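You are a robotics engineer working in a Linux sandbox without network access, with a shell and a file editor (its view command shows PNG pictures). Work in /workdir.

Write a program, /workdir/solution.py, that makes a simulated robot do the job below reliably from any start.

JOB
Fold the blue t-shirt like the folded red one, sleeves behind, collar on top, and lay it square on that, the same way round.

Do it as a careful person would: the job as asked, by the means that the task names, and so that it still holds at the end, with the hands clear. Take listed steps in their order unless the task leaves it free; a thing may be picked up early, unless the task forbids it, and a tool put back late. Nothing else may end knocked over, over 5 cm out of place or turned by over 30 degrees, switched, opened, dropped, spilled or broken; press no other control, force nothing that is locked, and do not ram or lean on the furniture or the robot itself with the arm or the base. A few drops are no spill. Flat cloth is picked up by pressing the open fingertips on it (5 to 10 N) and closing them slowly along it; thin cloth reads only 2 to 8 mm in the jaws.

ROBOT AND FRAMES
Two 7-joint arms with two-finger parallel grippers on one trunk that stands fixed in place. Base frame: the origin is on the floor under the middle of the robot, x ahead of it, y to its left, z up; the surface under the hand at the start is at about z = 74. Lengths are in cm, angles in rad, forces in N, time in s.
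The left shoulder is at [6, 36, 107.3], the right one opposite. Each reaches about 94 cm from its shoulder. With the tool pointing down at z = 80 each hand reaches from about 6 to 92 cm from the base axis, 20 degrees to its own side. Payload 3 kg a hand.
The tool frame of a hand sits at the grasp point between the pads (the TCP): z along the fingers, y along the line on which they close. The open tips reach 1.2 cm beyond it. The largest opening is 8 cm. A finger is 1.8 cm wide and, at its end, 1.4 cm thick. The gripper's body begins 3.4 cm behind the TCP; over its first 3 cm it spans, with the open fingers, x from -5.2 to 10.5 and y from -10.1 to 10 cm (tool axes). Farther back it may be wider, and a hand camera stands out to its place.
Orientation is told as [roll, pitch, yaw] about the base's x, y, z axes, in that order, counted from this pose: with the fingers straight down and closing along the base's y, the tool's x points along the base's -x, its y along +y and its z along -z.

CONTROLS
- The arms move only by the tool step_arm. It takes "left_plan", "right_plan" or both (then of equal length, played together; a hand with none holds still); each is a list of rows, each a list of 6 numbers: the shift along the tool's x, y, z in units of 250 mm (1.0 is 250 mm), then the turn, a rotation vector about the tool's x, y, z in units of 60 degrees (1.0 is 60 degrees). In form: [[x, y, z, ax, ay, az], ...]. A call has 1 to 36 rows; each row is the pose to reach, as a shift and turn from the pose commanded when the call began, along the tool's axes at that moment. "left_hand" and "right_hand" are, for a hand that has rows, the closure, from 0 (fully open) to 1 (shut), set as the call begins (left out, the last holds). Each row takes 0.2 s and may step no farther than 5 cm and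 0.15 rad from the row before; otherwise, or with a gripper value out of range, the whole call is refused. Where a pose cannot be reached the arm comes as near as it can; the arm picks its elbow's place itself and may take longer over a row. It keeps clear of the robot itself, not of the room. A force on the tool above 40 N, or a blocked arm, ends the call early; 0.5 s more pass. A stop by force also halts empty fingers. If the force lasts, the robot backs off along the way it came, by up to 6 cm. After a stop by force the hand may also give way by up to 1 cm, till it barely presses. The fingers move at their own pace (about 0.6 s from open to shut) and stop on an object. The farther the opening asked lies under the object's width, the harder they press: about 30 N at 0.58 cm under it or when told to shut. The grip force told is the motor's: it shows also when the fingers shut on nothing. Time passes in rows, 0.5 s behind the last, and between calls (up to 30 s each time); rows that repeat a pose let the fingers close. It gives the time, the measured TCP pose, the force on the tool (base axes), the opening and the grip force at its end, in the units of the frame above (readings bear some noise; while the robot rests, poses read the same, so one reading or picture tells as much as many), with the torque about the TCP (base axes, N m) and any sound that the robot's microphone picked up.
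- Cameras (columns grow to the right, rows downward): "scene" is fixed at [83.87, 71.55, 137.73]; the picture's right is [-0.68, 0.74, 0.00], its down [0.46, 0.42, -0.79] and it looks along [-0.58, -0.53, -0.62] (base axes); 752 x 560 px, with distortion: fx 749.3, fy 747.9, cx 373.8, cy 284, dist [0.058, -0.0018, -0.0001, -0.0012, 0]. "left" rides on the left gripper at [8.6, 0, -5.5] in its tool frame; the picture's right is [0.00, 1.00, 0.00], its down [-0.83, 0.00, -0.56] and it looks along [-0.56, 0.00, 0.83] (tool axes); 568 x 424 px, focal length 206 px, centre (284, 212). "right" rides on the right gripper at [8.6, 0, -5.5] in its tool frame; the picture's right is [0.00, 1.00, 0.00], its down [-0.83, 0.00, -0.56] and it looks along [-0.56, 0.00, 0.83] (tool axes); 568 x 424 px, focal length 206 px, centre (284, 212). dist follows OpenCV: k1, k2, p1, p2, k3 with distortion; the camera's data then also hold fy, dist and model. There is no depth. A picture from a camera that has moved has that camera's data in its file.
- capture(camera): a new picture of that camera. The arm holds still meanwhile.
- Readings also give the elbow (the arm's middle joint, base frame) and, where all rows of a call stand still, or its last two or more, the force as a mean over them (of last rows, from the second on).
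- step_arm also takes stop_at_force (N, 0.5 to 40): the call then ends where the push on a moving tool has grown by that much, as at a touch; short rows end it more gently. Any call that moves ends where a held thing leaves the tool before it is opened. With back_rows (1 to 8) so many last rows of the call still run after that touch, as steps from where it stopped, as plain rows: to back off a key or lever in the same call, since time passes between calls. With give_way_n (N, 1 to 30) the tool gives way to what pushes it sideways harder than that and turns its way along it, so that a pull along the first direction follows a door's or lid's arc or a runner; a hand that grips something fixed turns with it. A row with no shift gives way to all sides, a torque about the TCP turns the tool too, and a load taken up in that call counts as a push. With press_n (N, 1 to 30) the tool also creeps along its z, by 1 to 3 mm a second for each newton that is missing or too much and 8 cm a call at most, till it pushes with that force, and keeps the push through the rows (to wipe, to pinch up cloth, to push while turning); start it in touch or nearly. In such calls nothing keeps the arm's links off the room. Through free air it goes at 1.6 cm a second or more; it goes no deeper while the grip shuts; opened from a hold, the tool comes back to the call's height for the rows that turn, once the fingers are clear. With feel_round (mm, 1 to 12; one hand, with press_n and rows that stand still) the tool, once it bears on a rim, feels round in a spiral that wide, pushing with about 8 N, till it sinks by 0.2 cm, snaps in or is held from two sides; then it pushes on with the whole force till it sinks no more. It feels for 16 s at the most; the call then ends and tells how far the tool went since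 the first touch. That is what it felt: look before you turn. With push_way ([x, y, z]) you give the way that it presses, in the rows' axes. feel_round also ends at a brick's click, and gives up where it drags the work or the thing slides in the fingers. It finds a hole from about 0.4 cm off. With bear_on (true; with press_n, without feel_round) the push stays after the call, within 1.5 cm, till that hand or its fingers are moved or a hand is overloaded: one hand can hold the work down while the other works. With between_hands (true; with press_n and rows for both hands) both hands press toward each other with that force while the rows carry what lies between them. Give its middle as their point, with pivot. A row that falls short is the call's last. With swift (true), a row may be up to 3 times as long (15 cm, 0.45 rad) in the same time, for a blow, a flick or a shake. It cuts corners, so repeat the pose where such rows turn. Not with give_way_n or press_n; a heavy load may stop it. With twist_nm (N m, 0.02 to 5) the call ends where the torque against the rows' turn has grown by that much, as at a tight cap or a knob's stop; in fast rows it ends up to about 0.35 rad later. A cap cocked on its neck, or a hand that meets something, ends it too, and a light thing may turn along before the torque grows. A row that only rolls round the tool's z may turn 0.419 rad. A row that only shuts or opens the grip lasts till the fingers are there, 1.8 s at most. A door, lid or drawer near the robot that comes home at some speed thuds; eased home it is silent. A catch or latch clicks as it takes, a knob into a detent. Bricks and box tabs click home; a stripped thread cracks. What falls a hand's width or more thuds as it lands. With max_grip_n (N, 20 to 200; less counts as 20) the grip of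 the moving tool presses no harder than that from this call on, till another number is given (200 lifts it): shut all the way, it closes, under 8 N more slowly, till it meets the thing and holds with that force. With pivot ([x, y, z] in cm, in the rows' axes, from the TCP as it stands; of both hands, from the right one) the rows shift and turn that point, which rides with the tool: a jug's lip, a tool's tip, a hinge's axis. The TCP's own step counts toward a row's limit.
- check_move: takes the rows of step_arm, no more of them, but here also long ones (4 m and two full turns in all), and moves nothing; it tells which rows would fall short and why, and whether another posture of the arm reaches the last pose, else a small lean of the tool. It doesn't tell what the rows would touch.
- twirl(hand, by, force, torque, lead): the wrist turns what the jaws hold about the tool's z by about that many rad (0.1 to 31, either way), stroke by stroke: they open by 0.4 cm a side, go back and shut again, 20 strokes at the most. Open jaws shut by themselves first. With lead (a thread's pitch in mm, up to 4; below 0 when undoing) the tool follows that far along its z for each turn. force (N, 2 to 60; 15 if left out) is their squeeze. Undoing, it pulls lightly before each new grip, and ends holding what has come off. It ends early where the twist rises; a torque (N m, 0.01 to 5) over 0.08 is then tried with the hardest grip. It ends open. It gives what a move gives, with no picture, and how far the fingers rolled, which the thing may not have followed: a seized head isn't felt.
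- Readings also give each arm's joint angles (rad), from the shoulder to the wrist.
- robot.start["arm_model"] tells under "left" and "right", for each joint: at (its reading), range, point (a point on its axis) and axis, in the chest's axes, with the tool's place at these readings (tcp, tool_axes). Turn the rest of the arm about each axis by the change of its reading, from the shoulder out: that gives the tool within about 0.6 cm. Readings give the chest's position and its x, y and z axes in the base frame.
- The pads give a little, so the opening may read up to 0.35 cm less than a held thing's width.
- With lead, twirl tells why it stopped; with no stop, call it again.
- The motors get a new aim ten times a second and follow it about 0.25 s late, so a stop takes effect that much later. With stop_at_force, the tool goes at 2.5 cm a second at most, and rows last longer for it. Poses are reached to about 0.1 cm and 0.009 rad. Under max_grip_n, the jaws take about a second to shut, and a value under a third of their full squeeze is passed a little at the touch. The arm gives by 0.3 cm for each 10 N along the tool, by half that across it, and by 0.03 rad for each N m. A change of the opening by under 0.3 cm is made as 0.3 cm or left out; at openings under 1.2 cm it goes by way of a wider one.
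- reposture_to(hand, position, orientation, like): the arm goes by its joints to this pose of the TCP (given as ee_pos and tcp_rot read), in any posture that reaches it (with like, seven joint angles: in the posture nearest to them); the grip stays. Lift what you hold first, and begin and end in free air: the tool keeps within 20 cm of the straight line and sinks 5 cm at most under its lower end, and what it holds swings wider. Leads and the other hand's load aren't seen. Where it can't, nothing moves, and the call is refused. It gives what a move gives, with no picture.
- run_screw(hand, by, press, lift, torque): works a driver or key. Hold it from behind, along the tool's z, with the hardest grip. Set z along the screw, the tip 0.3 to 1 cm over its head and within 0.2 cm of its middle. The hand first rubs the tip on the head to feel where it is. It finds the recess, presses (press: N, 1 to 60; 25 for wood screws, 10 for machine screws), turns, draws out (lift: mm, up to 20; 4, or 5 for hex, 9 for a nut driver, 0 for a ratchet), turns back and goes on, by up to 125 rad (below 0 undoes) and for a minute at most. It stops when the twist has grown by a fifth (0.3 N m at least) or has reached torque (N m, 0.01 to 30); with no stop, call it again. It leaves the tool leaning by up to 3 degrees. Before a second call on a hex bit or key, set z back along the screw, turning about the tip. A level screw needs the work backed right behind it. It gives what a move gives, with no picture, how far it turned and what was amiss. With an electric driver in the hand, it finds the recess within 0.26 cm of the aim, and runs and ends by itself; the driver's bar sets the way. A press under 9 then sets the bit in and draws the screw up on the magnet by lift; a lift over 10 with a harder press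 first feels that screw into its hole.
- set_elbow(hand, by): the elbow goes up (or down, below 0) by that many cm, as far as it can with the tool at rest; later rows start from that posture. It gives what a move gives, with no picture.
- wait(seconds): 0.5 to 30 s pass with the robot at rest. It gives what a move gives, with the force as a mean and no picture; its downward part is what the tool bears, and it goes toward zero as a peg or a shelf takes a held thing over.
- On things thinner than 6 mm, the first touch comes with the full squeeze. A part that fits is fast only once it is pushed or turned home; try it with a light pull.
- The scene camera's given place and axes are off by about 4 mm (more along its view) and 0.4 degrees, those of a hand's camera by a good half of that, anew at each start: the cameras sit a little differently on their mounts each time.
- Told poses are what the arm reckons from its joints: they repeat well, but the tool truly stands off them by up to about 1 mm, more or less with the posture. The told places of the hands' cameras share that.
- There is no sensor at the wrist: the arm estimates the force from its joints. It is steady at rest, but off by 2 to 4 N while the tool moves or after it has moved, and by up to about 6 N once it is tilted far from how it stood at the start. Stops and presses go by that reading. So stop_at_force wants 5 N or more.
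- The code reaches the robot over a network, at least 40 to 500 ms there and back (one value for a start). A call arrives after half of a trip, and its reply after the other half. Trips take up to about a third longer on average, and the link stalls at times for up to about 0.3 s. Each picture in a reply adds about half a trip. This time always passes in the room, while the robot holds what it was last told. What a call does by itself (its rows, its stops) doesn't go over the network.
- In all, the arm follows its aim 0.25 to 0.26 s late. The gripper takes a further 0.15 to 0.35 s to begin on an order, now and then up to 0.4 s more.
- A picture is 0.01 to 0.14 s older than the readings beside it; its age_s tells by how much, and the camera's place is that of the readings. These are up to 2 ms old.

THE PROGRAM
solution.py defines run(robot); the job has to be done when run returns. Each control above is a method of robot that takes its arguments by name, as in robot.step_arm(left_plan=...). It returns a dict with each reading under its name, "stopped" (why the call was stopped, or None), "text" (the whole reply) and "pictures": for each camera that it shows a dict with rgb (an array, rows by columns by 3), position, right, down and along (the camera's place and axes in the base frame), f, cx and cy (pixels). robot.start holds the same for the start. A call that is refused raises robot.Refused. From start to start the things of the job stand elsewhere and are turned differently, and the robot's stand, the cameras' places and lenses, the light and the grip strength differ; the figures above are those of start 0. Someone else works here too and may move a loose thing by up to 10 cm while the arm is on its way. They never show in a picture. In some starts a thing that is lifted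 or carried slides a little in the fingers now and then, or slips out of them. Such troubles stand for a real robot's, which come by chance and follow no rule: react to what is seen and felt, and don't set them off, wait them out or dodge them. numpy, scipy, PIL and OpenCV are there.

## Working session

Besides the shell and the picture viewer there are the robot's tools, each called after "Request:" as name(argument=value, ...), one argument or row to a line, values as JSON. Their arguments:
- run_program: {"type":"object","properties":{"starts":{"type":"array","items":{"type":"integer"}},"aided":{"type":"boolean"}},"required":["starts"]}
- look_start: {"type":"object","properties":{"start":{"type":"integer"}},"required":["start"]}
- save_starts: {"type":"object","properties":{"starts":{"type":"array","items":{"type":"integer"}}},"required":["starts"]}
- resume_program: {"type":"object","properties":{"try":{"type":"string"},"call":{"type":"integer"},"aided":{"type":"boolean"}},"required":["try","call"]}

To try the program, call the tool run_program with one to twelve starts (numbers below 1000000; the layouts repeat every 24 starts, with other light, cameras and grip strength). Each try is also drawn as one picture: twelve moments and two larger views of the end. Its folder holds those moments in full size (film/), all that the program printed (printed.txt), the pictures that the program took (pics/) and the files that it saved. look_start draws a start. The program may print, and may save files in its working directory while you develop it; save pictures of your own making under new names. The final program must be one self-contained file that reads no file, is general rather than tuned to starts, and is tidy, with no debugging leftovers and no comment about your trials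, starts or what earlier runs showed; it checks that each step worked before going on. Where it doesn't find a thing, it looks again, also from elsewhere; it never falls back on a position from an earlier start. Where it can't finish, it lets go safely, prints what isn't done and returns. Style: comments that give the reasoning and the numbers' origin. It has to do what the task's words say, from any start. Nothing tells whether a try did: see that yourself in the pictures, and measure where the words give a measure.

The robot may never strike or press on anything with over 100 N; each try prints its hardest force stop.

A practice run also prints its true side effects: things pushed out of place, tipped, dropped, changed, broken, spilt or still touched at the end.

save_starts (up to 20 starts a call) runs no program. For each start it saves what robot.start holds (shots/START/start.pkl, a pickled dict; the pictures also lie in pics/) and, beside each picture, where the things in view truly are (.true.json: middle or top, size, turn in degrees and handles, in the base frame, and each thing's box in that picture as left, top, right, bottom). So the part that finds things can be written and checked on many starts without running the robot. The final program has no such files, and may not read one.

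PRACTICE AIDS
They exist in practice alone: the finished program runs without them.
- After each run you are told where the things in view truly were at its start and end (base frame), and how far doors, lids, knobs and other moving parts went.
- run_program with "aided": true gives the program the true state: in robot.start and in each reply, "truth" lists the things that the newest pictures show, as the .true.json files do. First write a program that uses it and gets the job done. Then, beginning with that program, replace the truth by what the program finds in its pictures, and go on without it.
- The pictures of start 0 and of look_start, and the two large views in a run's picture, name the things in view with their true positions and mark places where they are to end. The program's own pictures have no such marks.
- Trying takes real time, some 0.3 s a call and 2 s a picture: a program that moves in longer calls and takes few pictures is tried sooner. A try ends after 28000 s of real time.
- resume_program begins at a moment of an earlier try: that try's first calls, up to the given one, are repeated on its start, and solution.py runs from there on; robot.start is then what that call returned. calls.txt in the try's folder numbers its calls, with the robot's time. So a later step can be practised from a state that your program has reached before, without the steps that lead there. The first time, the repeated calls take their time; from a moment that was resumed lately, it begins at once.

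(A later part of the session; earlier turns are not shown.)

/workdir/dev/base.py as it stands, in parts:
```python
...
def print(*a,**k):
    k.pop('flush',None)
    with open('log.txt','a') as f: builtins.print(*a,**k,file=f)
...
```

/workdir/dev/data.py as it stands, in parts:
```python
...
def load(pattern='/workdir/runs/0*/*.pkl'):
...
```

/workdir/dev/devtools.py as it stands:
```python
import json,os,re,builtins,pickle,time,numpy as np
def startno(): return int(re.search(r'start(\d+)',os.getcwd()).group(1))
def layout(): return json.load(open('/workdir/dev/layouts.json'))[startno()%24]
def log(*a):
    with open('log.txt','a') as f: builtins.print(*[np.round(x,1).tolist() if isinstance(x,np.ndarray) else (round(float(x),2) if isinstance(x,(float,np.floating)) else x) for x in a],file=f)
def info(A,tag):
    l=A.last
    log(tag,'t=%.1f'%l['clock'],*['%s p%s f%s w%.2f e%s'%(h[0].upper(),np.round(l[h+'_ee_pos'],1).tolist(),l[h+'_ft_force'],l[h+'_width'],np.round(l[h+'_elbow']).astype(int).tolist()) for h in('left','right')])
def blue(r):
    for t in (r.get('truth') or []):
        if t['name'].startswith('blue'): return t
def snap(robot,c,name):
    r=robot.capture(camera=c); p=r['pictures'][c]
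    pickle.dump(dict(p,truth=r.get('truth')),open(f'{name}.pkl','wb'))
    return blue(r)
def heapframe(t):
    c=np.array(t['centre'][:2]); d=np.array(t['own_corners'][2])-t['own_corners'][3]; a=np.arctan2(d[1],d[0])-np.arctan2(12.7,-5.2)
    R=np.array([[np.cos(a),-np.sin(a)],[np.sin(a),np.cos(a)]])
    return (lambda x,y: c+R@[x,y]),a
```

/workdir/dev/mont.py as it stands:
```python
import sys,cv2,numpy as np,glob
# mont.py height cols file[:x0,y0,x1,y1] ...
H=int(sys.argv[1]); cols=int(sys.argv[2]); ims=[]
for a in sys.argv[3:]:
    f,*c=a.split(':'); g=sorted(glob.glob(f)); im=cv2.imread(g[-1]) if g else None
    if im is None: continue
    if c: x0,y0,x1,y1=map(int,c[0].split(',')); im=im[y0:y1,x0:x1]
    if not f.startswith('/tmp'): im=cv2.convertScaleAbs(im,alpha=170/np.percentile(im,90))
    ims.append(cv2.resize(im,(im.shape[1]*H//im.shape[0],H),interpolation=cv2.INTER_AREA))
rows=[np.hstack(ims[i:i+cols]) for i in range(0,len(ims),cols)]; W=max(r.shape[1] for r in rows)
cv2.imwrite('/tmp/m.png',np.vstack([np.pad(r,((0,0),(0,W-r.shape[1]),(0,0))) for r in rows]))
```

```bash
cd /workdir && cat src/3_job.py
```

```text
# ----------------------------------------------------------------------------------- the job

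FLAT, HEAP = TABLE + 0.5, TABLE + 1.5  # heights at which the cloth's outline is seen
TOUCH = TABLE + 1.9                    # TCP height with the tips (1.2 beyond it) on two layers
WIDEST = 47.0                          # the shirt's diagonal (50.5) less what two pinches take up
SPAN = 4.3                             # hands side by side stand this far from the strip's middle
INSET = 1.2                            # side folds lie this far inside the pile's edge: they loosen in the air


def side_by_side(middle, up, half_span, z):
    """Both hands close together across the strip, closing along it.

    Their bodies are 10 thick, so they lean apart by 22 degrees, the cameras on the outside.
    """
    left = across(up)
    return {hand: pose(middle + SIDE[hand] * half_span * left, z, heading(up) - SIDE[hand] * np.pi / 2,
                       -SIDE[hand] * rad(22) * left) for hand in HANDS}


class Job:
    def __init__(self, robot):
        self.robot, self.arms = robot, Arms(robot)
        self.edge = self.wall = self.pile = self.hem = None
        self.near = self.picture = None  # where the shirt is looked for first; the newest picture
        self.lays = self.misses = 0      # lays since the last shaking out; pinches that caught nothing
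        self.by_hem = False              # whether the last lay was by the hem

    # ---- looking

    def look(self, hand, centre, distance, yaw=0.0):
        if not self.arms.holds(OTHER[hand]):
            self.arms.park(OTHER[hand])
        self.arms.fly(hand, camera_pose(hand, centre, distance, yaw))
        self.picture = self.robot.capture(camera=hand)["pictures"][hand]
        return self.picture

    def search(self, name, colour_mask, z, views):
        """Tries the views, then others all over the table, till one shows the whole thing."""
        views = list(views) + [("left", (58, 20), 54), ("right", (58, -25), 54), ("left", (66, 38), 50)]
        for _ in range(7):
            if not views:
                break
            hand, centre, distance = views.pop(0)
            picture = self.look(hand, centre, distance)
            mask = colour_mask(picture, z)
            if area(mask) > 60:
                if wholly_seen(mask, picture, z):
                    return mask
                middle = GRID[mask].mean(0)
                views.insert(0, ("left" if middle[1] > -8 else "right", middle, min(distance + 8, 54)))
        raise Setback(f"the {name} shirt was not found")

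    def find_pile(self, near):
        """A later look counts only if it shows the same size, so that nothing covers the pile."""
        pile = Pile(self.search("red", red_mask, Pile.top - 0.6, [("right", near, 34)]))
        if self.pile is None or min(pile.length - self.pile.length, pile.width - self.pile.width) > -1.5:
            self.pile = pile
        self.arms.ground = lambda xy: np.where(self.pile.distance(xy) < 1, Pile.top, TABLE)

    def find_shirt(self, near, distance=46, z=FLAT):
        return self.search("blue", blue_mask, z, [("left" if near[1] > -8 else "right", near, distance)])

    def survey(self):
        """Finds table, pile and shirt, and picks the place for folding."""
        picture = self.look("left", (54, 20), 54)
        self.edge, self.wall = table_bounds(picture)
        red, blue = red_mask(picture, Pile.top), blue_mask(picture, HEAP)
        self.find_pile(GRID[red].mean(0) if area(red) > 30 else (58, -25))
        # Both hands work well along y = 17 with the hem at x = 44.5. The shirt moves left to keep
        # its sleeve (24) or at least its body off the pile, and nearer by as much, for reach.
        rim = self.pile.corners()[:, 1].max()
        y = min(max(17, min(rim + 26, 27), rim + 16.5), self.wall - 37.5)
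        self.hem = np.array([max(self.edge + 3, 44.5 - max(y - 17, 0)), y])
        self.arms.berth["left"][1] = max(36, y + 19)
        self.near = GRID[blue].mean(0) if area(blue) > 30 else self.hem + (19, 0)

    # ---- pinching and letting go

    def pinch_pose(self, hand, xy, closing, width, yaw=None, swings=(0, 15, -15, 30, -30), z=TOUCH):
        """The most upright pose that reaches xy with fingers and body clear, or None.

        The hand leans across its closing line first, which keeps both tips on the cloth.
        """
        out = outward(hand, xy)
        for swing in swings:
            line = turned(closing, rad(swing))
            first = wrap(heading(line) - np.pi / 2, heading(out) if yaw is None else yaw, np.pi)
            tips = xy + np.outer([-1, 1], line) * (width / 2 + 0.7)
            if tips[:, 0].min() < self.edge + 1.5 or (z < Pile.top and self.pile.distance(tips).min() < 1.0):
                continue
            for turn in (first, first - np.pi, first + np.pi):
                for tip in (0, 8, 16):
                    for lean in range(0, 44, 2):
                        p = pose(xy, z, turn, rad(lean) * np.sign(way(turn) @ out) * way(turn)
                                 + rad(tip) * np.sign(line @ out) * line)
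                        if reaches(hand, p, 0.5):
                            break
                    if (reaches(hand, p, 0.5) and free_yaw(hand, xy, turn) == turn and self.arms.headroom(p) > 0.8
                            and (p[:3] + BODY @ axes(p).T)[:, 1].max() < self.wall - 2):
                        return p
        return None

    def hover(self, poses):
        """Brings the hands over their places. The nearer of two passes under the other's forearm,
        so it stops short and low, and comes in on a straight line with the pinch's first move."""
        first, *others = sorted(poses, key=lambda hand: -poses[hand][0])
        if not self.arms.holds(OTHER[first]):
            self.arms.park(OTHER[first])
        self.arms.fly(first, shifted(poses[first], z=11))
        for hand in others:
            self.arms.fly(hand, shifted(poses[hand], (0, np.clip(SIDE[hand] * 30 - poses[hand][1], -13, 13)), 8))

    def pinch(self, poses, width, slides=None, press=6):
        """Presses the open tips on the cloth with 6 N and closes them along it.

        With a slide of half the opening one finger stands still and the other gathers the cloth.
        """
        arms, slides = self.arms, slides or {hand: np.zeros(2) for hand in poses}
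        arms.go({hand: shifted(p, z=5) for hand, p in poses.items()}, poses, opening=width, speed=15)
        arms.go(arms.now(poses), rest=7, press_n=press)
        arms.go(*[{hand: shifted(arms.at[hand], share * slides[hand]) for hand in poses} for share in (0.3, 0.8, 1)],
                opening=0, rest=2)
        self.check_hold(poses)

    def check_hold(self, hands):
        for hand in hands:
            if not self.arms.holds(hand):
                raise Setback(f"the {hand} hand has no cloth in it")

    def let_go(self, backs, width=4.0):
        """Opens and draws back along the cloth before rising, so that the pinched pleat falls flat."""
        self.arms.go(*[{hand: shifted(self.arms.at[hand], share * back, z) for hand, back in backs.items()}
                       for share, z in ((0, 0), (0, 0), (0.5, 0), (1, 0), (1.3, 3), (1.3, 7), (1.3, 11))],
                     opening=width)

    def set_down(self):
        """After a setback: takes what still hangs from the hands to the free part of the table."""
        arms = self.arms
        hands = [hand for hand in HANDS if arms.holds(hand) and arms.at[hand][2] > TABLE + 12]
        self.clear_hands(hand for hand in HANDS if hand not in hands)
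        if hands:
            x, y, z = np.mean([arms.at[hand][:3] for hand in hands], axis=0)
            shift, rise = self.hem + (18, 0) - (x, y), max(TABLE + 42 - z, 0)
            try:
                arms.go(arms.now(hands, z=rise), arms.now(hands, shift, rise), arms.now(hands, shift + (6, 0), TABLE + 10 - z))
            except Setback as setback:
                print("The shirt could not be set down gently:", setback)
            self.clear_hands(hands)

    def clear_hands(self, hands=HANDS):
        """Opens and parks the hands; the nearer one first and sideways, from under the other's forearm."""
        arms = self.arms
        for hand in sorted(hands, key=lambda hand: arms.at[hand][0]):
            for _ in range(2):  # a blocked arm gets free by way of its elbow
                try:
                    arms.go(arms.now([hand]), opening=5, rest=3)
                    rise, aside = max(0.0, 86 - arms.at[hand][2]), np.clip(arms.berth[hand][1] - arms.at[hand][1], -10, 10)
                    arms.go(arms.now([hand], z=rise / 2), arms.now([hand], (0, aside), rise))
                    arms.park(hand)
                    break
                except Setback as setback:
                    print(f"The {hand} hand was held up on its way out: {setback}")
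                    with suppress(Setback):
                        arms.repose(hand, shifted(arms.at[hand], (0, -SIDE[hand] * 2), 3))

    # ---- spreading

    def hang(self, x, y, height, yaws):
        """Lifts the cloth between both hands and draws it taut; returns their span."""
        arms = self.arms
        span = max(norm(arms.at["left"][:2] - arms.at["right"][:2]) - 3, 24)

        def station(x, span):
            return {hand: pose((x, y + SIDE[hand] * span / 2), TABLE + height, yaws[hand]) for hand in HANDS}

        # Straight moves leave the upper arm swung to where the hand came from, and then the
        # elbow backs into the wall. At x = 57 the upper arm stands upright and is set straight.
        arms.go(arms.now(HANDS, z=12), station(57, span))
        arms.repose("left", arms.at["left"])
        arms.go(station(x, span))
        arms.go(station(x, max(span, WIDEST)), stop_at_force=5)
        self.check_hold(HANDS)
        return arms.at["left"][1] - arms.at["right"][1] - 1.5

    def sweep(self, y, span, yaws, path, speed):
        """Carries the taut edge along a path of (x, height, forward lean in degrees)."""
        self.arms.go(*[{hand: pose((x, y + SIDE[hand] * span / 2), TABLE + z, yaws[hand], (rad(lean), 0))
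                        for hand in HANDS} for x, z, lean in path], speed=speed)
        self.check_hold(HANDS)

    def lay_away(self, yaws):
        """The hanging end lands near the robot and the held edge is drawn away over it, past the pile."""
        x, y = max(self.edge, self.hem[0] - 4.5), self.hem[1]
        span = self.hang(x + 4, y, 38, yaws)
        y = max(y, min(self.pile.corners()[:, 1].max() + 4 + span / 2, self.wall - 15 - span / 2))
        self.sweep(y, span, yaws, [(x + 3, 33, 0), (x + 9, 28, 0), (x + 20, 18, 0), (x + 32, 7, 0), (x + 36, 3, 0)], 22)
        self.let_go({hand: np.array([1.0, 0.0]) for hand in HANDS})

    def lay_toward(self, yaws):
        """Held by the hem: a swing throws the collar out, and the rest is drawn flat from there."""
        x, y = self.hem
        span, far = self.hang(max(x + 6.5, 46), y, 48, yaws), min(x + LENGTH, 86)
        self.sweep(y, span, yaws, [(far, 45, 0), (far - 10.5, 30, 0), (x + 17.5, 18, 0), (x + 7.5, 7, 10),
                                   (x + 3.5, 3, 15)], 70)
        self.sweep(y, span, yaws, [(x + 1.5, 2.6, 15)], 22)
        self.let_go({hand: np.array([-1.0, 0.0]) for hand in HANDS})
        self.by_hem = True

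    def take_two(self, corners, inwards):
        """Pinches two corners; returns the yaws with which they hang untwisted, or None."""
        turn = wrap(np.pi / 2 - heading(corners["left"] - corners["right"]))
        poses = {hand: self.pinch_pose(hand, corners[hand] + 1.3 * inwards[hand], inwards[hand], 4.0,
                                       -SIDE[hand] * rad(60) - turn) for hand in HANDS}
        # Far to the left, the right hand would crowd the left elbow into the wall.
        if abs(turn) > rad(110) or corners["right"][1] > self.wall - 28 or any(p is None for p in poses.values()):
            return None
        self.hover(poses)
        self.pinch(poses, 4.0, {hand: 1.5 * inwards[hand] for hand in HANDS})
        return {hand: free_yaw(hand, self.hem + (25, SIDE[hand] * 15), poses[hand][3] + turn) for hand in HANDS}

    def lay_by_hem(self, left, right, up):
        """Takes the hem's two corners, each with the hand of that name. False if they are out of reach."""
        along = unit(left - right)
        yaws = self.take_two({"left": left, "right": right}, {hand: unit(up - SIDE[hand] * along) for hand in HANDS})
        if yaws:
            self.lay_toward(yaws)
        return bool(yaws)

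    def lay_by_corners(self, mask, left, right):
        """Takes two corners of the outline and lays the shirt away. False if they are out of reach."""
        points, corners = GRID[mask], {"left": left, "right": right}
        yaws = norm(left - right) > 24 and self.take_two(
            corners, {hand: unit(points[norm(points - c, axis=1) < 5].mean(0) - c) for hand, c in corners.items()})
        if yaws:
            self.lay_away(yaws)
        return bool(yaws)

    def lay_further(self, mask, after_hem):
        """The next lay for a shirt that is spread but not yet flat. False if none can be made."""
        def outermost(*directions):
            return [GRID[mask][np.argmax(GRID[mask] @ direction)] for direction in directions]

        # A hem that curls keeps its curl when it is pinched again; hung from the sleeves it falls straight.
        if after_hem and self.lay_by_corners(mask, *outermost((0.7, 1), (0.7, -1))):
            return True
        hem = find_hem(self.picture, mask, FLAT) if area(mask) > 620 else None  # the open shirt covers 1400
        xs, ys = GRID[mask].T
        if not hem and area(mask) > 850 and 26 < np.ptp(ys[abs(xs - xs.min() - 7) < 0.5]) < 36:
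            hem = (*outermost((-1, 0.8), (-1, -0.8)), way(0))  # as broad as the hem, with a corner turned in
        if hem:
            (right, left), up = sorted(hem[:2], key=lambda corner: corner @ (0.5, 1)), hem[2]
            along = unit(left - right)
            # A lay by the hem that turns the shirt over leaves the hem turned up; the sleeves are better then.
            if along @ across(up) > 0 and self.lay_by_hem(left, right, up):
                return True
            if (self.lay_by_corners(mask, *outermost(0.7 * up + along, 0.7 * up - along))
                    or self.lay_by_hem(left, right, up) or self.lay_by_hem(right, left, up)):
                return True
        # Held by a sleeve and the opposite hem corner, the shirt comes to lie as a triangle. Its apex
        # and the end farther from it are both sleeves, or the two corners of one side.
        left, apex, right = outermost((0.3, 1), (-1, 0), (0.3, -1))
        return self.lay_by_corners(mask, *((apex, right) if 2 * apex[1] - left[1] - right[1] > 14 else (left, apex)))

    def trail_line(self):
        """Where the hanging end is to land, and the heading from the left hand's last place to there."""
        shoulder = SHOULDER["left"][:2]
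        for line in rad(np.arange(-32, -17)):  # straight toward the shoulder, passing the pile with 11 to spare
            if self.pile.distance(shoulder + np.outer(np.arange(40, 85, 2), way(line))).min() > 11:
                return shoulder + 74 * way(line), line
        return self.hem + (11, -10), rad(-125)  # the pile is in the way: from in front of it to the far left

    def lay_by_ends(self, places):
        """The left hand shakes the shirt out and trails it; the right one takes the far end."""
        arms, swings = self.arms, (0, 20, -20, 40, -40, 60, -60, 90)
        choices = [(self.pinch_pose("left", xy, out, 4.4, swings=swings, z=TOUCH + 0.8), out) for xy, out in places]
        choices = [choice for choice in choices if choice[0] is not None]
        if not choices:
            raise Setback("no part of the shirt can be pinched")
        p, out = choices[self.misses % len(choices)]
        self.misses += 1
        self.hover({"left": p})
        self.pinch({"left": p}, 4.4)
        self.lays = self.misses = 0
        end, line = self.trail_line()
        yaw = free_yaw("left", end - 18 * way(line), p[3] + wrap(line - rad(60) - heading(out)))

        def trail(*path):
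            return [{"left": pose(end + r * way(line), TABLE + z, yaw)} for r, z in path]

        arms.go(arms.now(["left"], z=16), *trail((-4, 54)))
        arms.go(*trail((-4, 44), (-4, 56), (-4, 44), (-4, 56)), speed=62, rest=3)
        arms.go(*trail((0, 48), (10, 47), (6, 40), (-10, 24), (-26, 13), (-37, 11)), speed=20)
        self.check_hold(["left"])
        for _ in range(4):
            picture = self.look("right", end - 4 * way(line), 40, heading(outward("right", end)))
            points = GRID[blue_mask(picture, FLAT)]
            if len(points) < 60 * CELLS ** 2:
                raise Setback("the trailed shirt was not seen")
            tip = points[np.argmax(points @ way(line - rad(25)))]
            tip = tip + 2 * unit(points[norm(points - tip, axis=1) < 5].mean(0) - tip)
            p = self.pinch_pose("right", tip, way(line), 4.4, swings=swings, z=TOUCH + 0.5)
            if p is not None:
                break
            arms.go(arms.now(["left"], z=9))  # this draws the far end nearer
        else:
            raise Setback("the shirt's end is out of reach")
        self.hover({"right": p})
        self.pinch({"right": p}, 4.4)
        self.lay_away({"left": rad(-50), "right": rad(30)})

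    def fetch(self, mask):
        """Takes a shirt that lies on the pile straight up, so as not to drag the pile, and to the table."""
        arms, points = self.arms, GRID[mask]
        inner = GRID[opened(mask, 3.0) & (self.pile.distance(GRID) == 0)]
        if not len(inner):
            return False
        xy = inner[np.argmin(norm(inner - points.mean(0), axis=1))]
        p = self.pinch_pose("right", xy, self.pile.up, 5.0, swings=(0, 45, -45, 90), z=Pile.top + 3.5)
        if p is None:
            return False
        self.hover({"right": p})
        self.pinch({"right": p}, 5.0)
        arms.go(arms.now(["right"], z=32), speed=14)
        arms.go(*[{"right": pose(self.hem + (x, -4), TABLE + z, p[3])} for x, z in ((22, 40), (14, 7))])
        self.let_go({"right": np.zeros(2)})
        self.find_pile(self.pile.middle)
        return True

    def face_up(self, shirt):
        top = shirt.at(*shirt.tips().mean(0))
        picture = self.look("left" if top[1] > -8 else "right", top - 4 * shirt.up, 28)
        return neckline(picture, top, shirt.up, FLAT + 0.3) > FRONT

    def in_place(self, shirt):
        off = shirt.at(LENGTH, 0) - self.hem
        return abs(off[0]) < 4 and abs(off[1]) < 5 and abs(shirt.angle) < rad(10)

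    def spread(self):
        """Returns the shirt once it lies flat and face up at the place for folding.

        Whichever corner the left hand takes first, one of that side stays in it from lay to lay.
        With the wearer's right side in the left hand the shirt thus ends face up.
        """
        for _ in range(20):
            mask = self.find_shirt(self.near)
            self.near, self.lays = self.hem + (19, 0), self.lays + 1
            if (self.pile.distance(GRID[mask]) == 0).mean() > 0.3 and self.fetch(mask):
                continue
            shirt, places, hopeful = Shirt.find(mask), [], self.lays <= 6 and area(mask) > 500
            after_hem, self.by_hem = self.by_hem, False
            if shirt.is_flat():
                side = 1 if self.face_up(shirt) else -1
                if side == 1 and self.in_place(shirt):
                    return shirt
                if hopeful and self.lay_by_hem(shirt.hem_corner(side), shirt.hem_corner(-side), shirt.up):
                    continue
                out, corner = side * shirt.left, unit(side * shirt.left - shirt.up)
                places = [(shirt.extreme(shirt.at(13, 0) + 20 * out, out, 6) - 2 * out, out),
                          (shirt.hem_corner(side) - 2 * corner, corner)]
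            elif hopeful and self.lay_further(mask, after_hem):
                continue
            if not places:
                mask = self.find_shirt(GRID[mask].mean(0), 36, HEAP)
            self.lay_by_ends(places + [(root + across(out), turned(out, rad(8))) for root, out in lobes(mask)])
        raise Setback("the shirt did not come to lie flat")

    # ---- folding

    def fold_under(self, shirt, side, line):
        """Pinches along the line, lifts till side and sleeve hang, and lays the body out over them."""
        arms, out, width = self.arms, side * shirt.left, 3.8
        # Both hands lean forward: that lifts the left forearm and draws the right wrist from under it.
        poses = {"left": pose(shirt.at(7, side * line), TOUCH, shirt.angle, rad(17) * shirt.up),
                 "right": pose(shirt.at(38.5, side * line), TOUCH, shirt.angle, rad(19) * shirt.up)}
        self.hover(poses)
        self.pinch(poses, width, {hand: -out * (width / 2 - 0.2) for hand in HANDS})
        held = arms.now(HANDS)

        def path(*points):
            """Points are (outward, height, lean inward in degrees); 0.3 apart keeps the fold taut."""
            return [{hand: pose(p[:2] + v * out + SIDE[hand] * 0.3 * shirt.up, TABLE + z, p[3], p[4:] - rad(lean) * out)
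                     for hand, p in held.items()} for v, z, lean in points]

        arms.go(*path((-2.5, 6, 0), (-7, 11.5, 0), (-13, 16.5, 0)), speed=14, rest=2)
        self.check_hold(HANDS)
        arms.go(*path((-12, 14, 0), (-8, 9, 3), (-3.5, 4.8, 8), (0.5, 3.2, 14)), speed=14, rest=1)
        arms.go(*path(*[(0.5, 3.2, 14)] * 3, (2.5, 3.2, 14), (4.5, 4, 14), (5.5, 10, 5)), opening=width, speed=14)
        return Shirt(self.find_shirt(shirt.at(22, 0), 42), shirt.origin, shirt.angle)

    def fold(self, shirt):
        """Folds both sides behind and returns the strip."""
        line = self.pile.width / 2 - INSET
        shirt = self.fold_under(shirt, -1, line)
        first = shirt.edge(-1, 6, 40)
        if abs(first - line).max() > 2.5 or shirt.shows("side", 1) < 0.5:
            raise Setback("the first side did not fold under cleanly")
        shirt = self.fold_under(shirt, 1, line + np.clip(line - first.mean(), -0.6, 0.6))
        shirt.centre_strip()
        if (max(abs(shirt.edge(side, 6, 39) - line).max() for side in (1, -1)) > 2.0
                or abs(shirt.own(shirt.ring)[:, 0].max() - LENGTH) > 3.0):
            raise Setback("the strip is not straight and even")
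        return shirt

    # ---- stacking

    def over_pile(self, along, height, stretch):
        """The hands' poses by the pile's middle and top; stretch 1 is the lean that reaches farthest."""
        pile = self.pile
        poses = side_by_side(pile.middle + along * pile.up, pile.up, SPAN + 0.3, pile.top + height)
        forward, aside = stretch * (rad(14) * turned(outward("left", poses["left"]), -pile.angle) + (rad(35), 0))
        poses["left"][4:] += forward * pile.up + aside * pile.left
        # The right hand mirrors the lean aside, or the cloth hangs askew. Leaning as far forward would
        # straighten its wrist, which then has to spin; instead its tips are set level with the others.
        poses["right"][4:] += 0.25 * forward * pile.up - aside * pile.left
        lead = 1.2 * (axes(poses["left"])[:, 2] - axes(poses["right"])[:, 2])
        poses["right"] = shifted(poses["right"], (lead[:2] @ pile.up) * pile.up, lead[2])
        return poses

    def flick(self):
        """Throws the hanging ends to the pile's far end, which the left hand cannot reach.

        They land 1.5 beyond the hands and 0.8 of the run-up further. The run-up lasts about half
        the cloth's period (0.75 s), and the drop comes as the swing is widest. All stays short of
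        full stretch, where the arm is too slow to keep time.
        """
        over, half = self.over_pile, self.pile.length / 2
        far = next((u for u in np.arange(9, -9, -0.25) if reaches("left", over(u, 20, 1)["left"], 1.3)), None)
        if far is None:
            raise Setback("the pile is out of the left hand's reach")
        vigour = min((half + 1.5 - far) / 0.8, 20) / 20
        self.arms.go(over(far - 20 * vigour, 26, 1 - 0.9 * vigour), speed=16, rest=5)
        self.check_hold(HANDS)
        self.arms.go(over(far - 8 * vigour, 26 - vigour, 1 - 0.45 * vigour), over(far, 26 + 3 * vigour, 1),
                     over(far, 19 - 3 * vigour, 1), over(far - 5 + 3 * vigour, 13 - 6 * vigour, 0.8), speed=74)

    def lay_on_pile(self):
        """Brings the hanging ends down at the pile's far end and draws the fold back to the near one.

        Cloth can be drawn over the pile but not pushed, so the ends have to land a little too far out.
        """
        arms, over, half = self.arms, self.over_pile, self.pile.length / 2
        if reaches("left", over(half, 22, 1)["left"]):
            arms.go(over(half, 26, 0.7), speed=16, rest=4)
            self.check_hold(HANDS)
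            arms.go(*[over(half - back, z, 0.7) for back, z in ((0, 21), (2, 18), (6, 15), (11, 11.5), (16, 7))], speed=12)
        else:
            self.flick()
        # The fold comes to lie 2.4 behind the TCP.
        arms.go(over(3.5 - half, 4.2, 0.5), over(2.4 - half, 3, 0.5), speed=8)
        self.check_hold(HANDS)
        arms.go(*[{hand: shifted(arms.at[hand], SIDE[hand] * apart * self.pile.left - back * self.pile.up, z) for hand in HANDS}
                  for back, apart, z in ((0, 0, 0), (0, 0, 0), (1.5, 0, 0), (3, 0, 0.5), (4, 1, 3), (4, 3, 7), (4, 9, 11))],
                opening=5)

    def stack(self, strip):
        """Pinches the strip one pile's length below the collar, with both hands from their own sides."""
        self.find_pile(self.pile.middle)
        arms, middle, z = self.arms, strip.at(self.pile.length, 0), TOUCH + 0.3
        for hand in sorted(HANDS, key=lambda hand: norm(arms.at[hand][:2] - middle)):
            arms.fly(hand, side_by_side(middle, strip.up, SPAN + 9, z + 12)[hand])
        arms.go(side_by_side(middle, strip.up, SPAN, z + 7), opening=6.5)
        self.pinch(side_by_side(middle, strip.up, SPAN, z), 6.5, press=9)
        arms.go(side_by_side(middle, strip.up, SPAN + 0.3, Pile.top + 26), speed=14)
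        self.check_hold(HANDS)
        self.lay_on_pile()
        self.near = self.pile.middle

    def inspect(self):
        """What is amiss with the shirt on the pile, by the job's measures."""
        pile, z = self.pile, Pile.top + 0.6
        picture = self.look("right", pile.middle, 34)
        blue = blue_mask(picture, z)
        if area(blue) < 60:
            return ["it is not on the pile"]
        u, v = turned(GRID[blue] - pile.middle, -pile.angle).T
        over = np.array([[u.max(), -u.min()], [v.max(), -v.min()]]) - [[pile.length / 2], [pile.width / 2]]
        checks = {"it does not line up with the pile": abs(over).max() < 2.3 and area(red_mask(picture, z)) < 70,
                  "its size differs from the pile's": abs(over.sum(1)).max() < 2.5,
                  "it is not square": area(blue) > 0.8 * np.ptp(u) * np.ptp(v),
                  "its collar does not show in the middle":
                      neckline(picture, pile.middle + u.max() * pile.up, pile.up, z + 0.6) > FRONT}
        return [fault for fault, passed in checks.items() if not passed]


def run(robot):
    job = Job(robot)
    for _ in range(12):
        try:
            if job.near is None:
                job.survey()
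            job.stack(job.fold(job.spread()))
            faults = job.inspect()
            if not faults:
                break
            print("The shirt has to be done again:", "; ".join(faults))
        except Setback as setback:
            faults = [str(setback)]
            print("Setback:", setback)
            job.lays += 2  # the same lay is not tried over and over
            job.set_down()
    job.clear_hands()
    print("Not done: " + "; ".join(faults) if faults else "Done: the blue shirt lies folded on the red one.")
```

```bash
cd /workdir && cat dev/hook.py dev/ed.py dev/brief.py dev/sheet.py dev/x13.py; ls runs | tail -20; ls runs/053_* | head -40
```

```text
# ---- dev hook
import sys, pickle, traceback
sys.path.insert(0, '/workdir/dev')
from devtools import log, blue, startno
_n = [0]
def _state(A):
    l = A.last
    return ' '.join('%s%s y%d l%s w%.2f' % (h[0].upper(), np.round(l[h+'_ee_pos'], 1).tolist(), np.degrees(A.at[h][3]), np.round(np.degrees(A.at[h][4:])).astype(int).tolist(), l[h+'_width']) for h in HANDS)
LIMIT = 340
def _look(self, hand, centre, distance, yaw=0.0):
    if self.arms.last['clock'] > LIMIT: raise RuntimeError('time limit')
    if not self.arms.holds(OTHER[hand]): self.arms.park(OTHER[hand])
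    self.arms.fly(hand, camera_pose(hand, centre, distance, yaw))
    r = self.robot.capture(camera=hand); p = r['pictures'][hand]; _n[0] += 1
    pickle.dump(dict(p, truth=r.get('truth'), centre=list(centre)), open('p%d.pkl' % _n[0], 'wb'))
    t = blue(r)
    log('p%d' % _n[0], hand, 't', self.arms.last['clock'], *([] if not t else ['top', t['top_z'], 'own', np.array(t['own_corners']), 'neck', np.array(t['neck'])]))
    self.picture = p
    return p
Job.look = _look
def _wrap(name, after=None):
    f = getattr(Job, name)
    def g(self, *a, **k):
        if not after: log(name)
        r = f(self, *a, **k)
        if after: log('  ', name, *after(self, r))
        return r
    setattr(Job, name, g)
for _m in [m for m in vars(Job) if m.startswith('lay_by') or m in ('trail_line', 'fold', 'stack', 'set_down', 'fetch', 'lay_on_pile')]: _wrap(_m)
_wrap('pinch', lambda s, r: [_state(s.arms)])
_wrap('hang', lambda s, r: [r])
_wrap('survey', lambda s, r: [s.edge, s.wall, s.pile.middle, np.degrees(s.pile.angle), s.pile.length, s.pile.width, 'hem', s.hem])
def describe(s):
    log('   fit', s.origin, np.degrees(s.angle), 'area', area(s.mask), 'stray', s.stray, 'hem/col/sides/sh', np.array([s.shows('hem'), s.shows('collar')] + [s.shows(p, k) for p in ('side', 'shoulder') for k in (1, -1)]))
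_find = Shirt.find.__func__
def _f(cls, mask):
    s = _find(cls, mask); describe(s); return s
Shirt.find = classmethod(_f)
_init = Setback.__init__
def _si(self, why):
    _init(self, why); log('SETBACK', why[:200], [f.name for f in traceback.extract_stack()[-7:-1] if f.name not in ('g', '_g', '_check', '_repose')])
Setback.__init__ = _si
_rp = Arms.repose
def _repose(self, hand, p):
    r = _rp(self, hand, p)
    if not r: log('   REFUSED', hand, p[:3], np.degrees(p[3:]), str(self.refusal)[:200], _state(self))
    return r
Arms.repose = _repose
_ch = Job.check_hold
def _check(self, hands):
    if not all(self.arms.holds(h) for h in hands): log('   LOST', _state(self.arms))
    _ch(self, hands)
Job.check_hold = _check
_go = Arms.go
def _g(self, *a, **k):
    try: return _go(self, *a, **k)
    except Setback: log('   at', _state(self), 'elbow', self.last['left_elbow'], 'F', self.last['left_ft_force'], self.last['right_ft_force']); raise
Arms.go = _g
_fh = find_hem
def find_hem(*a):
    r = _fh(*a)
    if r: log('   hem', *r)
    return r
def edges(s):
    log('   L', s.edge(1, 4, 41)[::4], 'R', s.edge(-1, 4, 41)[::4], 'origin', s.origin, np.degrees(s.angle), 'end', s.own(s.ring)[:, 0].max())
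_nl = neckline
def neckline(*a):
    r = _nl(*a); log('   neckline %.3f' % r); return r
_fu = Job.fold_under
def _fold_under(self, shirt, side, line):
    r = _fu(self, shirt, side, line); log('   folded', side, line); edges(r); return r
Job.fold_under = _fold_under
_cs = Shirt.centre_strip
def _centre(self):
    _cs(self); edges(self); log('   tips', self.tips())
Shirt.centre_strip = _centre
_in = Job.inspect
def _inspect(self):
    r = _in(self); p = pickle.load(open('p%d.pkl' % _n[0], 'rb')); pickle.dump(p, open('end.pkl', 'wb')); pile = self.pile
    m = blue_mask(p, Pile.top + .6)
    if m.any():
        P = turned(GRID[m] - pile.middle, -pile.angle); w = lambda a: np.ptp(P[abs(P[:, 0] - a) < 1, 1]) if (abs(P[:, 0] - a) < 1).any() else 0
        log('RESULT', r, 'u', P[:, 0].min(), P[:, 0].max(), 'v', P[:, 1].min(), P[:, 1].max(), 'w', np.array([w(-8), w(0), w(6)]), 'fill', area(m) / np.ptp(P, axis=0).prod(), 'red', area(red_mask(p, 78.2)))
    t = blue(p); red = [x for x in p.get('truth') or [] if 'red' in x['name']]
    if t and red:
        f = lambda q: turned(np.atleast_2d(q)[:, :2] - red[0]['centre'][:2], -rad(red[0]['yaw'] + 90))
        log('  truth corners', f(t['corners']), 'own', f(t['own_corners']), 'neck', f(t['neck']), 'top', t['top_z'])
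    return r
Job.inspect = _inspect
def guarded(f):
    def run(robot):
        try: f(robot)
        except Exception: log('CRASH', traceback.format_exc()[-700:])
    return run
run = guarded(run)
def side_view(job, name, u=-22, v=-14):
    eye = np.array([*(job.pile.middle + u * job.pile.up + v * job.pile.left), 92]); d = np.array([*job.pile.middle, 78]) - eye
    yaw = heading(d); lean = np.arctan2(norm(d[:2]), -d[2]) - rad(20)
    p = pose((0, 0), 0, yaw, lean * way(yaw)); p[:3] = eye - axes(p) @ CAMERA
    job.arms.fly('right', p); cv2.imwrite(name + '.png', job.robot.capture(camera='right')['pictures']['right']['rgb'][..., ::-1])
def result(job):
    pic = job.look('right', job.pile.middle, 32); m = blue_mask(pic, 79.5); P = turned(GRID[m] - job.pile.middle, -job.pile.angle)
    log('  RESULT u', P[:, 0].min(), P[:, 0].max(), 'v', P[:, 1].min(), P[:, 1].max(), 'area', area(m))
    t = blue(job.robot.capture(camera='right'))
    if t:
        f = lambda q: np.c_[turned(np.atleast_2d(q)[:, :2] - job.pile.middle, -job.pile.angle), np.atleast_2d(q)[:, 2]]
        log('  truth corners', f(t['corners']), 'own', f(t['own_corners']), 'neck', f(t['neck']), 'top', t['top_z'])
def resume_strip(robot):
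    job = Job(robot); job.survey()
    mask = job.find_shirt(job.hem + (20, 0), 42); P = GRID[mask]
    u = np.linalg.eigh(np.cov(P.T))[1][:, 1]; u *= np.sign(u[0]); c = P.mean(0)
    shirt = Shirt(mask, c + u * ((P - c) @ u).max(), heading(u)); shirt.place(c + u * ((P - c) @ u).max(), heading(u)); shirt.centre_strip()
    return job, shirt
def scene(job, name):
    cv2.imwrite(name + '.png', job.robot.capture(camera='scene')['pictures']['scene']['rgb'][..., ::-1])
def sub(s,a,b):
    assert s.count(a)==1,(a,s.count(a)); return s.replace(a,b)
def between(s,a,b,new):
    i=s.index(a); j=s.index(b,i); return s[:i]+new+s[j:]
class F:
    def __init__(s,n): s.n={1:'src/1_arms.py',2:'src/2_eyes.py',3:'src/3_job.py',4:'dev/hook.py'}[n]; s.s=open('/workdir/'+s.n).read()
    def sub(s,a,b): s.s=sub(s.s,a,b); return s
    def between(s,a,b,new): s.s=between(s.s,a,b,new); return s
    def save(s): open('/workdir/'+s.n,'w').write(s.s)
import sys,glob,re
for d in sorted(glob.glob('/workdir/runs/%s_*'%sys.argv[1]),key=lambda d:int(re.search(r'start(\d+)',d).group(1))):
    try: L=open(d+'/log.txt').read().splitlines()
    except Exception: print(d[14:],'no log'); continue
    out=[]; res=[]; last=''
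    for l in L:
        m=re.match(r'(p\d+) \w+ t ([\d.]+)',l)
        if m: last=m.group(1); t=m.group(2)
        elif l.startswith('lay_by'): out.append(last+':'+l[7:].strip())
        elif l in('fold','stack','fetch'): out.append(last+':'+l.upper())
        elif 'neckline' in l: out.append('n'+l.split()[1][1:])
        elif l.startswith('SETBACK'): out.append('!['+l[8:].split(" ['")[0][:110]+' @'+l.split("'")[-4]+'/'+l.split("'")[-2]+']')
        elif l.startswith('RESULT') or 'truth corners' in l: res.append(l)
        elif l.startswith('CRASH'): out.append('CRASH '+L[-2][:100]+L[-1][:60])
    print(d[14:],'t',t,' '.join(out)); [print('     ',r) for r in res]
import sys,glob,pickle,re; sys.path.insert(0,'/workdir/dev')
from vis import *
def sheet(run,names,S=5,half=32,cols=4,z=74.6,out='/tmp/a.png',only=None):
    ims=[]
    for d in sorted(glob.glob(f'/workdir/runs/{run}_*'),key=lambda d:int(re.search(r'start(\d+)',d).group(1))):
        n=re.search(r'start(\d+)',d).group(1)
        if only and int(n) not in only: continue
        for name in names:
            try: p=pickle.load(open(f'{d}/{name}.pkl','rb'))
            except Exception: ims.append(np.zeros((int(2*half*S),)*2+(3,),np.uint8)); continue
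            t=[t for t in p.get('truth') or [] if t['name'].startswith('blue')]
            c=t[0]['centre'] if t else p.get('centre',[55,20])
            c=np.round(c); kw=dict(x0=c[0]-half,x1=c[0]+half,y0=c[1]-half,y1=c[1]+half,s=S)
            im=ortho(p,z,**kw); g=170/np.percentile(im[im.sum(2)>0],80) if im.any() else 1
            im=grid(np.clip(im*g,0,255).astype(np.uint8),**kw)
            if t:
                for k,P in enumerate(t[0]['own_corners']+[t[0]['neck']]):
                    q=(int((kw['y1']-P[1])*S),int((kw['x1']-P[0])*S)); cv2.circle(im,q,2,(255,0,0),-1); cv2.putText(im,'0123n'[k],q,0,.45,(255,0,0),1)
            cv2.putText(im,f'{n} {name}',(40,im.shape[0]-6),0,.6,(255,255,255),2)
            ims.append(im)
    while len(ims)%cols: ims.append(np.zeros_like(ims[0]))
    cv2.imwrite(out,np.vstack([np.hstack(ims[i:i+cols]) for i in range(0,len(ims),cols)])[...,::-1])
if __name__=='__main__':
    sheet(sys.argv[1],sys.argv[2].split(','),**eval('dict(%s)'%(sys.argv[3] if len(sys.argv)>3 else '')))
FLICKS = dict(
  W1=((22, 26, .1), (9, 25, .55), (0, 29, 1), (0, 15, 1), (1, 7, .9)),
  W2=((20, 26, .1), (8, 25, .55), (0, 26, 1), (0, 12, 1), (2, 7, .8)),
  W3=((22, 23.5, .1), (10, 22.5, .5), (0, 26, 1), (0, 12, 1), (2, 7, .8)),
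  W4=((20, 26, .1), (10, 25, .5), (0, 30, 1), (0, 16, 1), (2, 7, .8)),
)
_fl = Job.flick
def _measure(self, name):
    arms, pile = self.arms, self.pile
    r = self.robot.capture(camera='left'); tr = blue(r)
    f = lambda q: np.c_[turned(np.atleast_2d(q)[:, :2] - pile.middle, -pile.angle), np.atleast_2d(q)[:, 2]]
    log('FLICK', name, *(['neck', f(tr['neck'])[0], 'hem', f(tr['own_corners'])[:2, 0]] if tr else []), 'w', arms.last['left_width'], arms.last['right_width'])
def _fl2(self):
    global LIMIT
    LIMIT = 1e9
    arms, over, pile = self.arms, self.over_pile, self.pile
    far = next(u for u in np.arange(9, -9, -0.25) if reaches("left", over(u, 20, 1)["left"], 1.3))
    if far < -2.4:
        for name, V in FLICKS.items():
            arms.go(over(far - V[0][0], V[0][1], V[0][2]), speed=16, rest=5)
            arms.go(*[over(far - b, z, s) for b, z, s in V[1:]], speed=74)
            _measure(self, name); arms.go(over(far, 27, .7), speed=14)
    _fl(self); _measure(self, 'own far %.1f' % far)
Job.flick = _fl2
_in2 = Job.inspect
def _in3(self):
    _in2(self); side_view(self, 'w0', 6, -26); return []
Job.inspect = _in3
051_start1
051_start12
051_start18
051_start3
052_start1
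052_start12
052_start18
052_start3
053_start25
053_start27
053_start29
053_start31
053_start33
053_start35
053_start36
053_start44
053_start45
053_start47
053_start66
053_start90
runs/053_start25:
calls.txt
end.pkl
film
film.png
log.txt
p1.pkl
p10.pkl
p11.pkl
p12.pkl
p13.pkl
p14.pkl
p2.pkl
p3.pkl
p4.pkl
p5.pkl
p6.pkl
p7.pkl
p8.pkl
p9.pkl
pics
printed.txt
solution.py
w0.png

runs/053_start27:
calls.txt
end.pkl
film
film.png
log.txt
p1.pkl
p10.pkl
p11.pkl
p12.pkl
p2.pkl
p3.pkl
p4.pkl
p5.pkl
p6.pkl
```

```bash
cd /workdir && python3 dev/brief.py 053 | cut -c1-260; python3 dev/mont.py 330 4 runs/053_*/w0.png; cat runs/053_start25/printed.txt | tail -5
```

```text
053_start25 t 316.2 p4:ends p6:corners p7:corners p8:hem n.063 p10:FOLD p12:STACK n.120
      RESULT [] u -11.43 11.61 v -9.27 9.9 w [17.7, 18.7, 18.7] fill 0.91 red 0.0
        truth corners [[-10.3, -8.9], [10.4, -7.3], [9.4, 10.1], [-10.5, 8.0]] own [[8.9, 4.7], [5.1, -1.2], [3.4, 1.2], [3.5, -1.3]] neck [[11.2, 0.6]] top 82.5
053_start27 t 198.7 p4:ends p6:hem n.071 p8:FOLD p10:STACK n.129
      RESULT [] u -11.51 11.89 v -10.48 9.68 w [17.5, 19.1, 19.8] fill 0.89 red 0.0
        truth corners [[-10.2, -7.9], [9.8, -10.5], [10.2, 9.1], [-10.0, 7.8]] own [[9.3, 4.1], [5.7, -0.8], [6.0, 2.1], [5.3, -2.7]] neck [[11.0, -0.0]] top 82.0
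053_start29 t 221.2 p4:ends p6:hem n.092 p8:FOLD p10:STACK n.096
      RESULT [] u -11.48 11.48 v -9.12 9.6 w [17.8, 17.9, 18.5] fill 0.92 red 0.0
        truth corners [[-10.3, 8.5], [-10.5, -8.1], [10.6, -8.6], [8.9, 9.9]] own [[8.3, 2.0], [8.3, -2.8], [5.0, 1.8], [3.0, -2.2]] neck [[10.8, 0.3]] top 81.7
053_start31 t 340.9 p4:ends p6:hem p7:corners n.016 p9:hem p9:ends p11:hem n.072 p13:FOLD p15:STACK n.111
      RESULT [] u -12.01 11.38 v -11.02 10.19 w [18.3, 19.8, 21.1] fill 0.87 red 0.0
        truth corners [[-10.7, 8.1], [-10.7, -8.4], [9.9, -10.9], [9.4, 9.6]] own [[7.9, 5.6], [7.2, -3.1], [5.9, 1.4], [5.6, -2.2]] neck [[11.1, -1.4]] top 81.4
053_start33 t 207.0 p4:ends p6:hem n.077 p8:FOLD p10:STACK n.108
      RESULT [] u -11.9 10.88 v -8.62 8.82 w [16.4, 17.0, 17.4] fill 0.92 red 0.0
        truth corners [[-10.5, 7.4], [-9.8, -7.8], [10.2, -7.9], [9.8, 8.0]] own [[8.6, 1.9], [6.6, -2.8], [4.8, -0.6], [2.7, -2.3]] neck [[10.1, 0.1]] top 83.0
053_start35 t 200.8 p4:ends p6:hem n.096 p8:FOLD p10:STACK n.106
      RESULT [] u -11.64 11.17 v -10.79 8.78 w [17.2, 18.4, 19.3] fill 0.89 red 0.0
        truth corners [[-10.9, -7.8], [9.2, -10.8], [10.2, 8.1], [-9.3, 8.9]] own [[9.7, 4.5], [7.9, -4.4], [5.9, 2.4], [1.8, -3.6]] neck [[10.6, -0.8]] top 81.7
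053_start36 t 264.2 p4:ends ![an arm fell short @hang/go] p7:ends p9:hem n.086 p11:FOLD p13:STACK n.069
      RESULT [] u -11.92 11.93 v -10.21 9.17 w [17.6, 18.5, 19.3] fill 0.9 red 0.0
        truth corners [[-10.8, -8.0], [10.0, -10.2], [10.6, 7.9], [-10.7, 8.7]] own [[6.7, 5.4], [6.3, -2.1], [5.0, 3.2], [2.2, -3.1]] neck [[11.3, -0.5]] top 81.8
053_start44 t 308.4 p4:ends p6:corners p7:corners p7:hem p8:corners p9:hem n.101 p11:FOLD p13:STACK n.030
      RESULT ['its collar does not show in the middle'] u -11.44 11.74 v -8.82 8.62 w [16.8, 16.8, 17.2] fill 0.92 red 0.0
        truth corners [[-10.8, -8.1], [10.4, -8.4], [11.3, 7.0], [-10.6, 8.1]] own [[5.3, 2.5], [6.7, -2.0], [5.9, -0.2], [4.7, 1.8]] neck [[11.6, 0.4]] top 82.6
053_start45 t 321.1 p4:ends p6:corners p7:hem p8:corners p9:hem n.089 p11:FOLD p13:STACK n.099
      RESULT [] u -10.95 11.81 v -8.62 9.01 w [15.8, 16.8, 17.6] fill 0.9 red 0.0
        truth corners [[-9.7, -7.2], [11.1, -7.6], [10.0, 8.8], [-10.0, 7.5]] own [[9.8, 5.9], [8.3, -2.9], [3.6, 6.3], [3.3, -2.0]] neck [[11.1, -0.3]] top 82.2
053_start47 t 263.6 p4:ends p6:corners p7:hem n.088 p9:FOLD p11:STACK n.094
      RESULT [] u -11.43 11.49 v -8.89 9.61 w [16.8, 17.5, 18.3] fill 0.9 red 0.0
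        truth corners [[-10.8, 7.9], [-10.6, -7.4], [10.0, -8.0], [10.1, 9.3]] own [[7.9, 2.8], [7.7, -4.0], [4.7, 3.3], [4.0, -1.8]] neck [[10.5, 0.5]] top 81.5
053_start66 t 235.7 p4:ends p6:hem n.080 p8:FOLD p10:STACK n.046
      RESULT [] u -13.09 11.66 v -10.3 8.7 w [16.1, 17.9, 18.0] fill 0.83 red 0.0
        truth corners [[-12.0, -7.1], [7.7, -10.6], [11.3, 6.5], [-9.8, 8.5]] own [[8.6, 3.6], [5.1, -2.0], [6.6, 0.9], [2.6, -1.6]] neck [[11.2, -1.6]] top 82.4
053_start90 t 244.5 p4:ends p6:hem n.088 p8:FOLD p10:STACK n.100
      RESULT [] u -13.1 10.51 v -9.33 9.08 w [17.2, 17.9, 18.4] fill 0.9 red 0.0
        truth corners [[-11.0, -8.5], [9.2, -9.1], [8.9, 8.6], [-9.8, 8.0]] own [[8.2, 7.0], [5.2, -1.2], [1.0, -4.8], [2.7, -2.3]] neck [[10.0, -1.3]] top 82.4
Done: the blue shirt lies folded on the red one.
```

View /tmp/m.png

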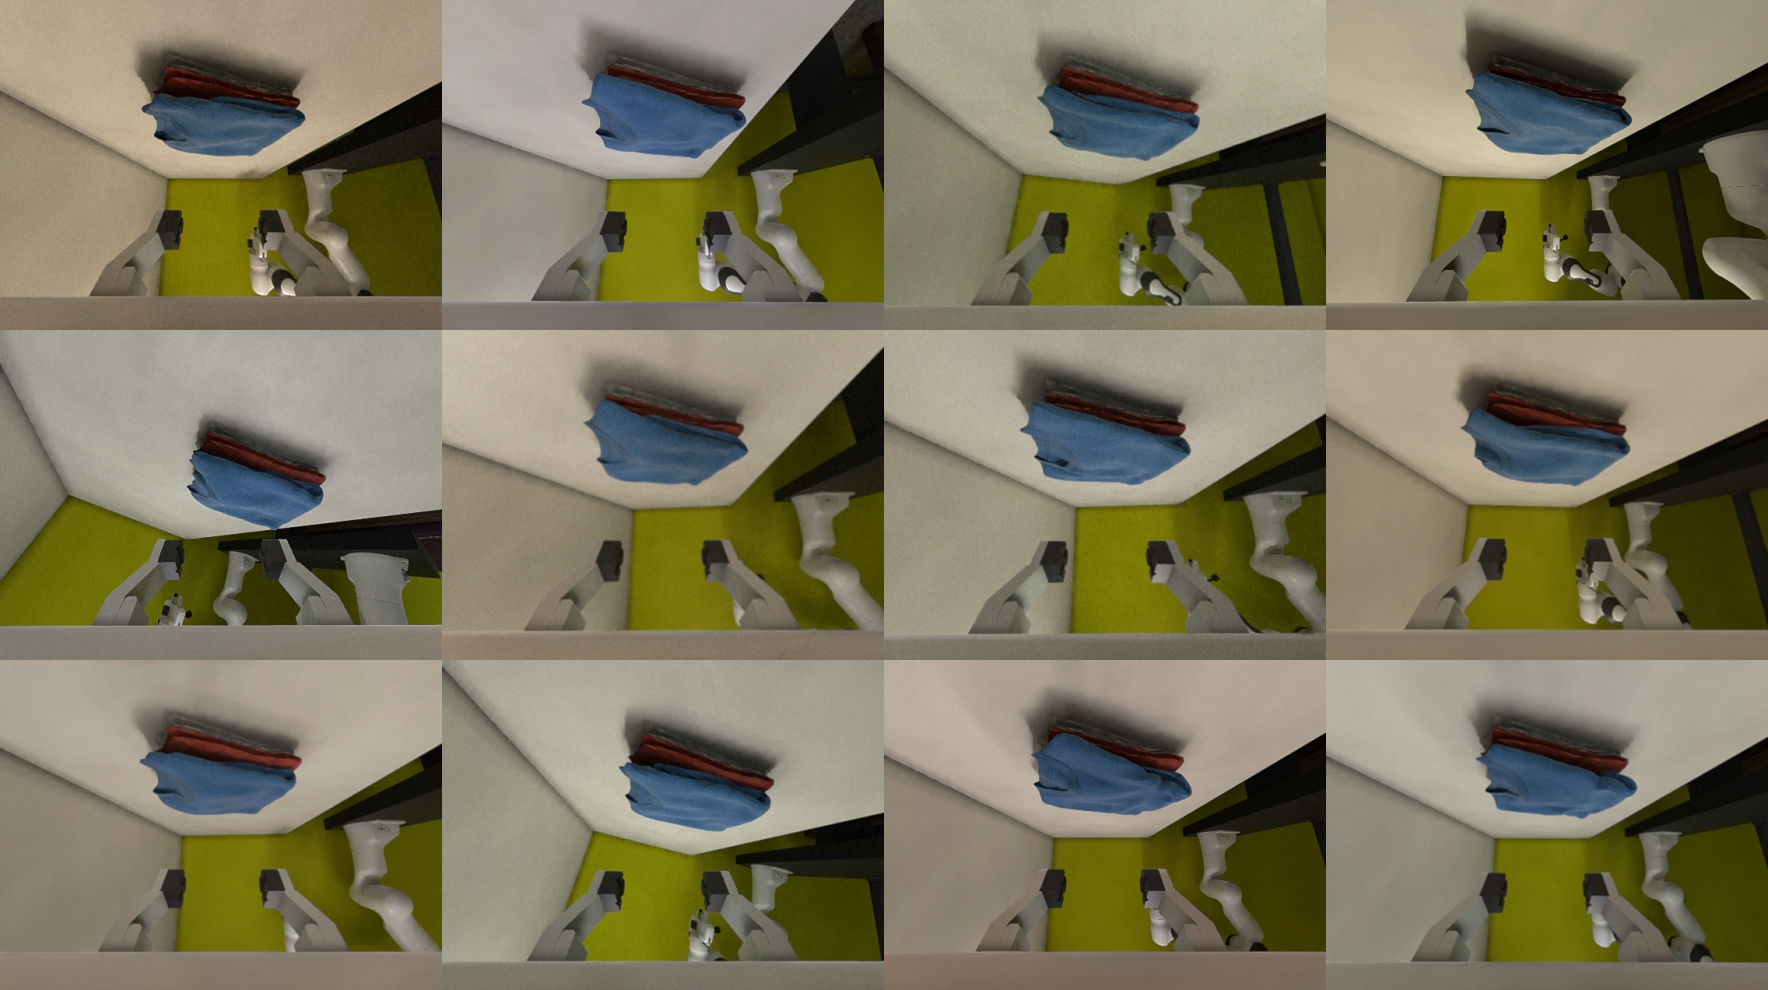

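```bash
cd /workdir && python3 -c "
import cv2,glob,numpy as np
ims=[]
for f in sorted(glob.glob('runs/053_*/w0.png')):
    im=cv2.imread(f)[40:250,150:440][::-1,::-1]; im=cv2.resize(im,None,fx=1.6,fy=1.6,interpolation=cv2.INTER_CUBIC); cv2.putText(im,f[14:16],(5,20),0,.7,(0,0,0),2); ims.append(im)
cv2.imwrite('/tmp/m.png',np.vstack([np.hstack(ims[i:i+4]) for i in range(0,12,4)]))
"; python3 -c "
import pickle; p=pickle.load(open('/workdir/runs/053_start25/end.pkl','rb'))
for t in p['truth']: print(t)"
```

```text
{'name': 'blue t-shirt', 'centre': [62.7, -27.4, 79.7], 'corners': [[51.3, -34.0, 80.1], [71.8, -37.1, 79.6], [74.7, -19.9, 79.3], [54.9, -17.4, 79.8]], 'top_z': 82.5, 'own_corners': [[73.0, -25.0, 78.3], [68.0, -29.9, 78.9], [66.9, -27.2, 79.7], [66.4, -29.7, 80.3]], 'lies_open': 0.27, 'neck': [74.4, -29.5, 78.3]}
{'name': 'folded red t-shirt', 'centre': [63.3, -27.6, 77.1], 'size': [18.9, 22.9, 2.1], 'yaw': -103.0, 'tilt': 0, 'foot_top_z': [76.1, 78.2]}
{'name': 'folded cream t-shirt', 'centre': [64.3, -27.7, 75.0], 'size': [18.9, 22.9, 2.1], 'yaw': -105.0, 'tilt': 0, 'foot_top_z': [73.8, 76.2]}
```

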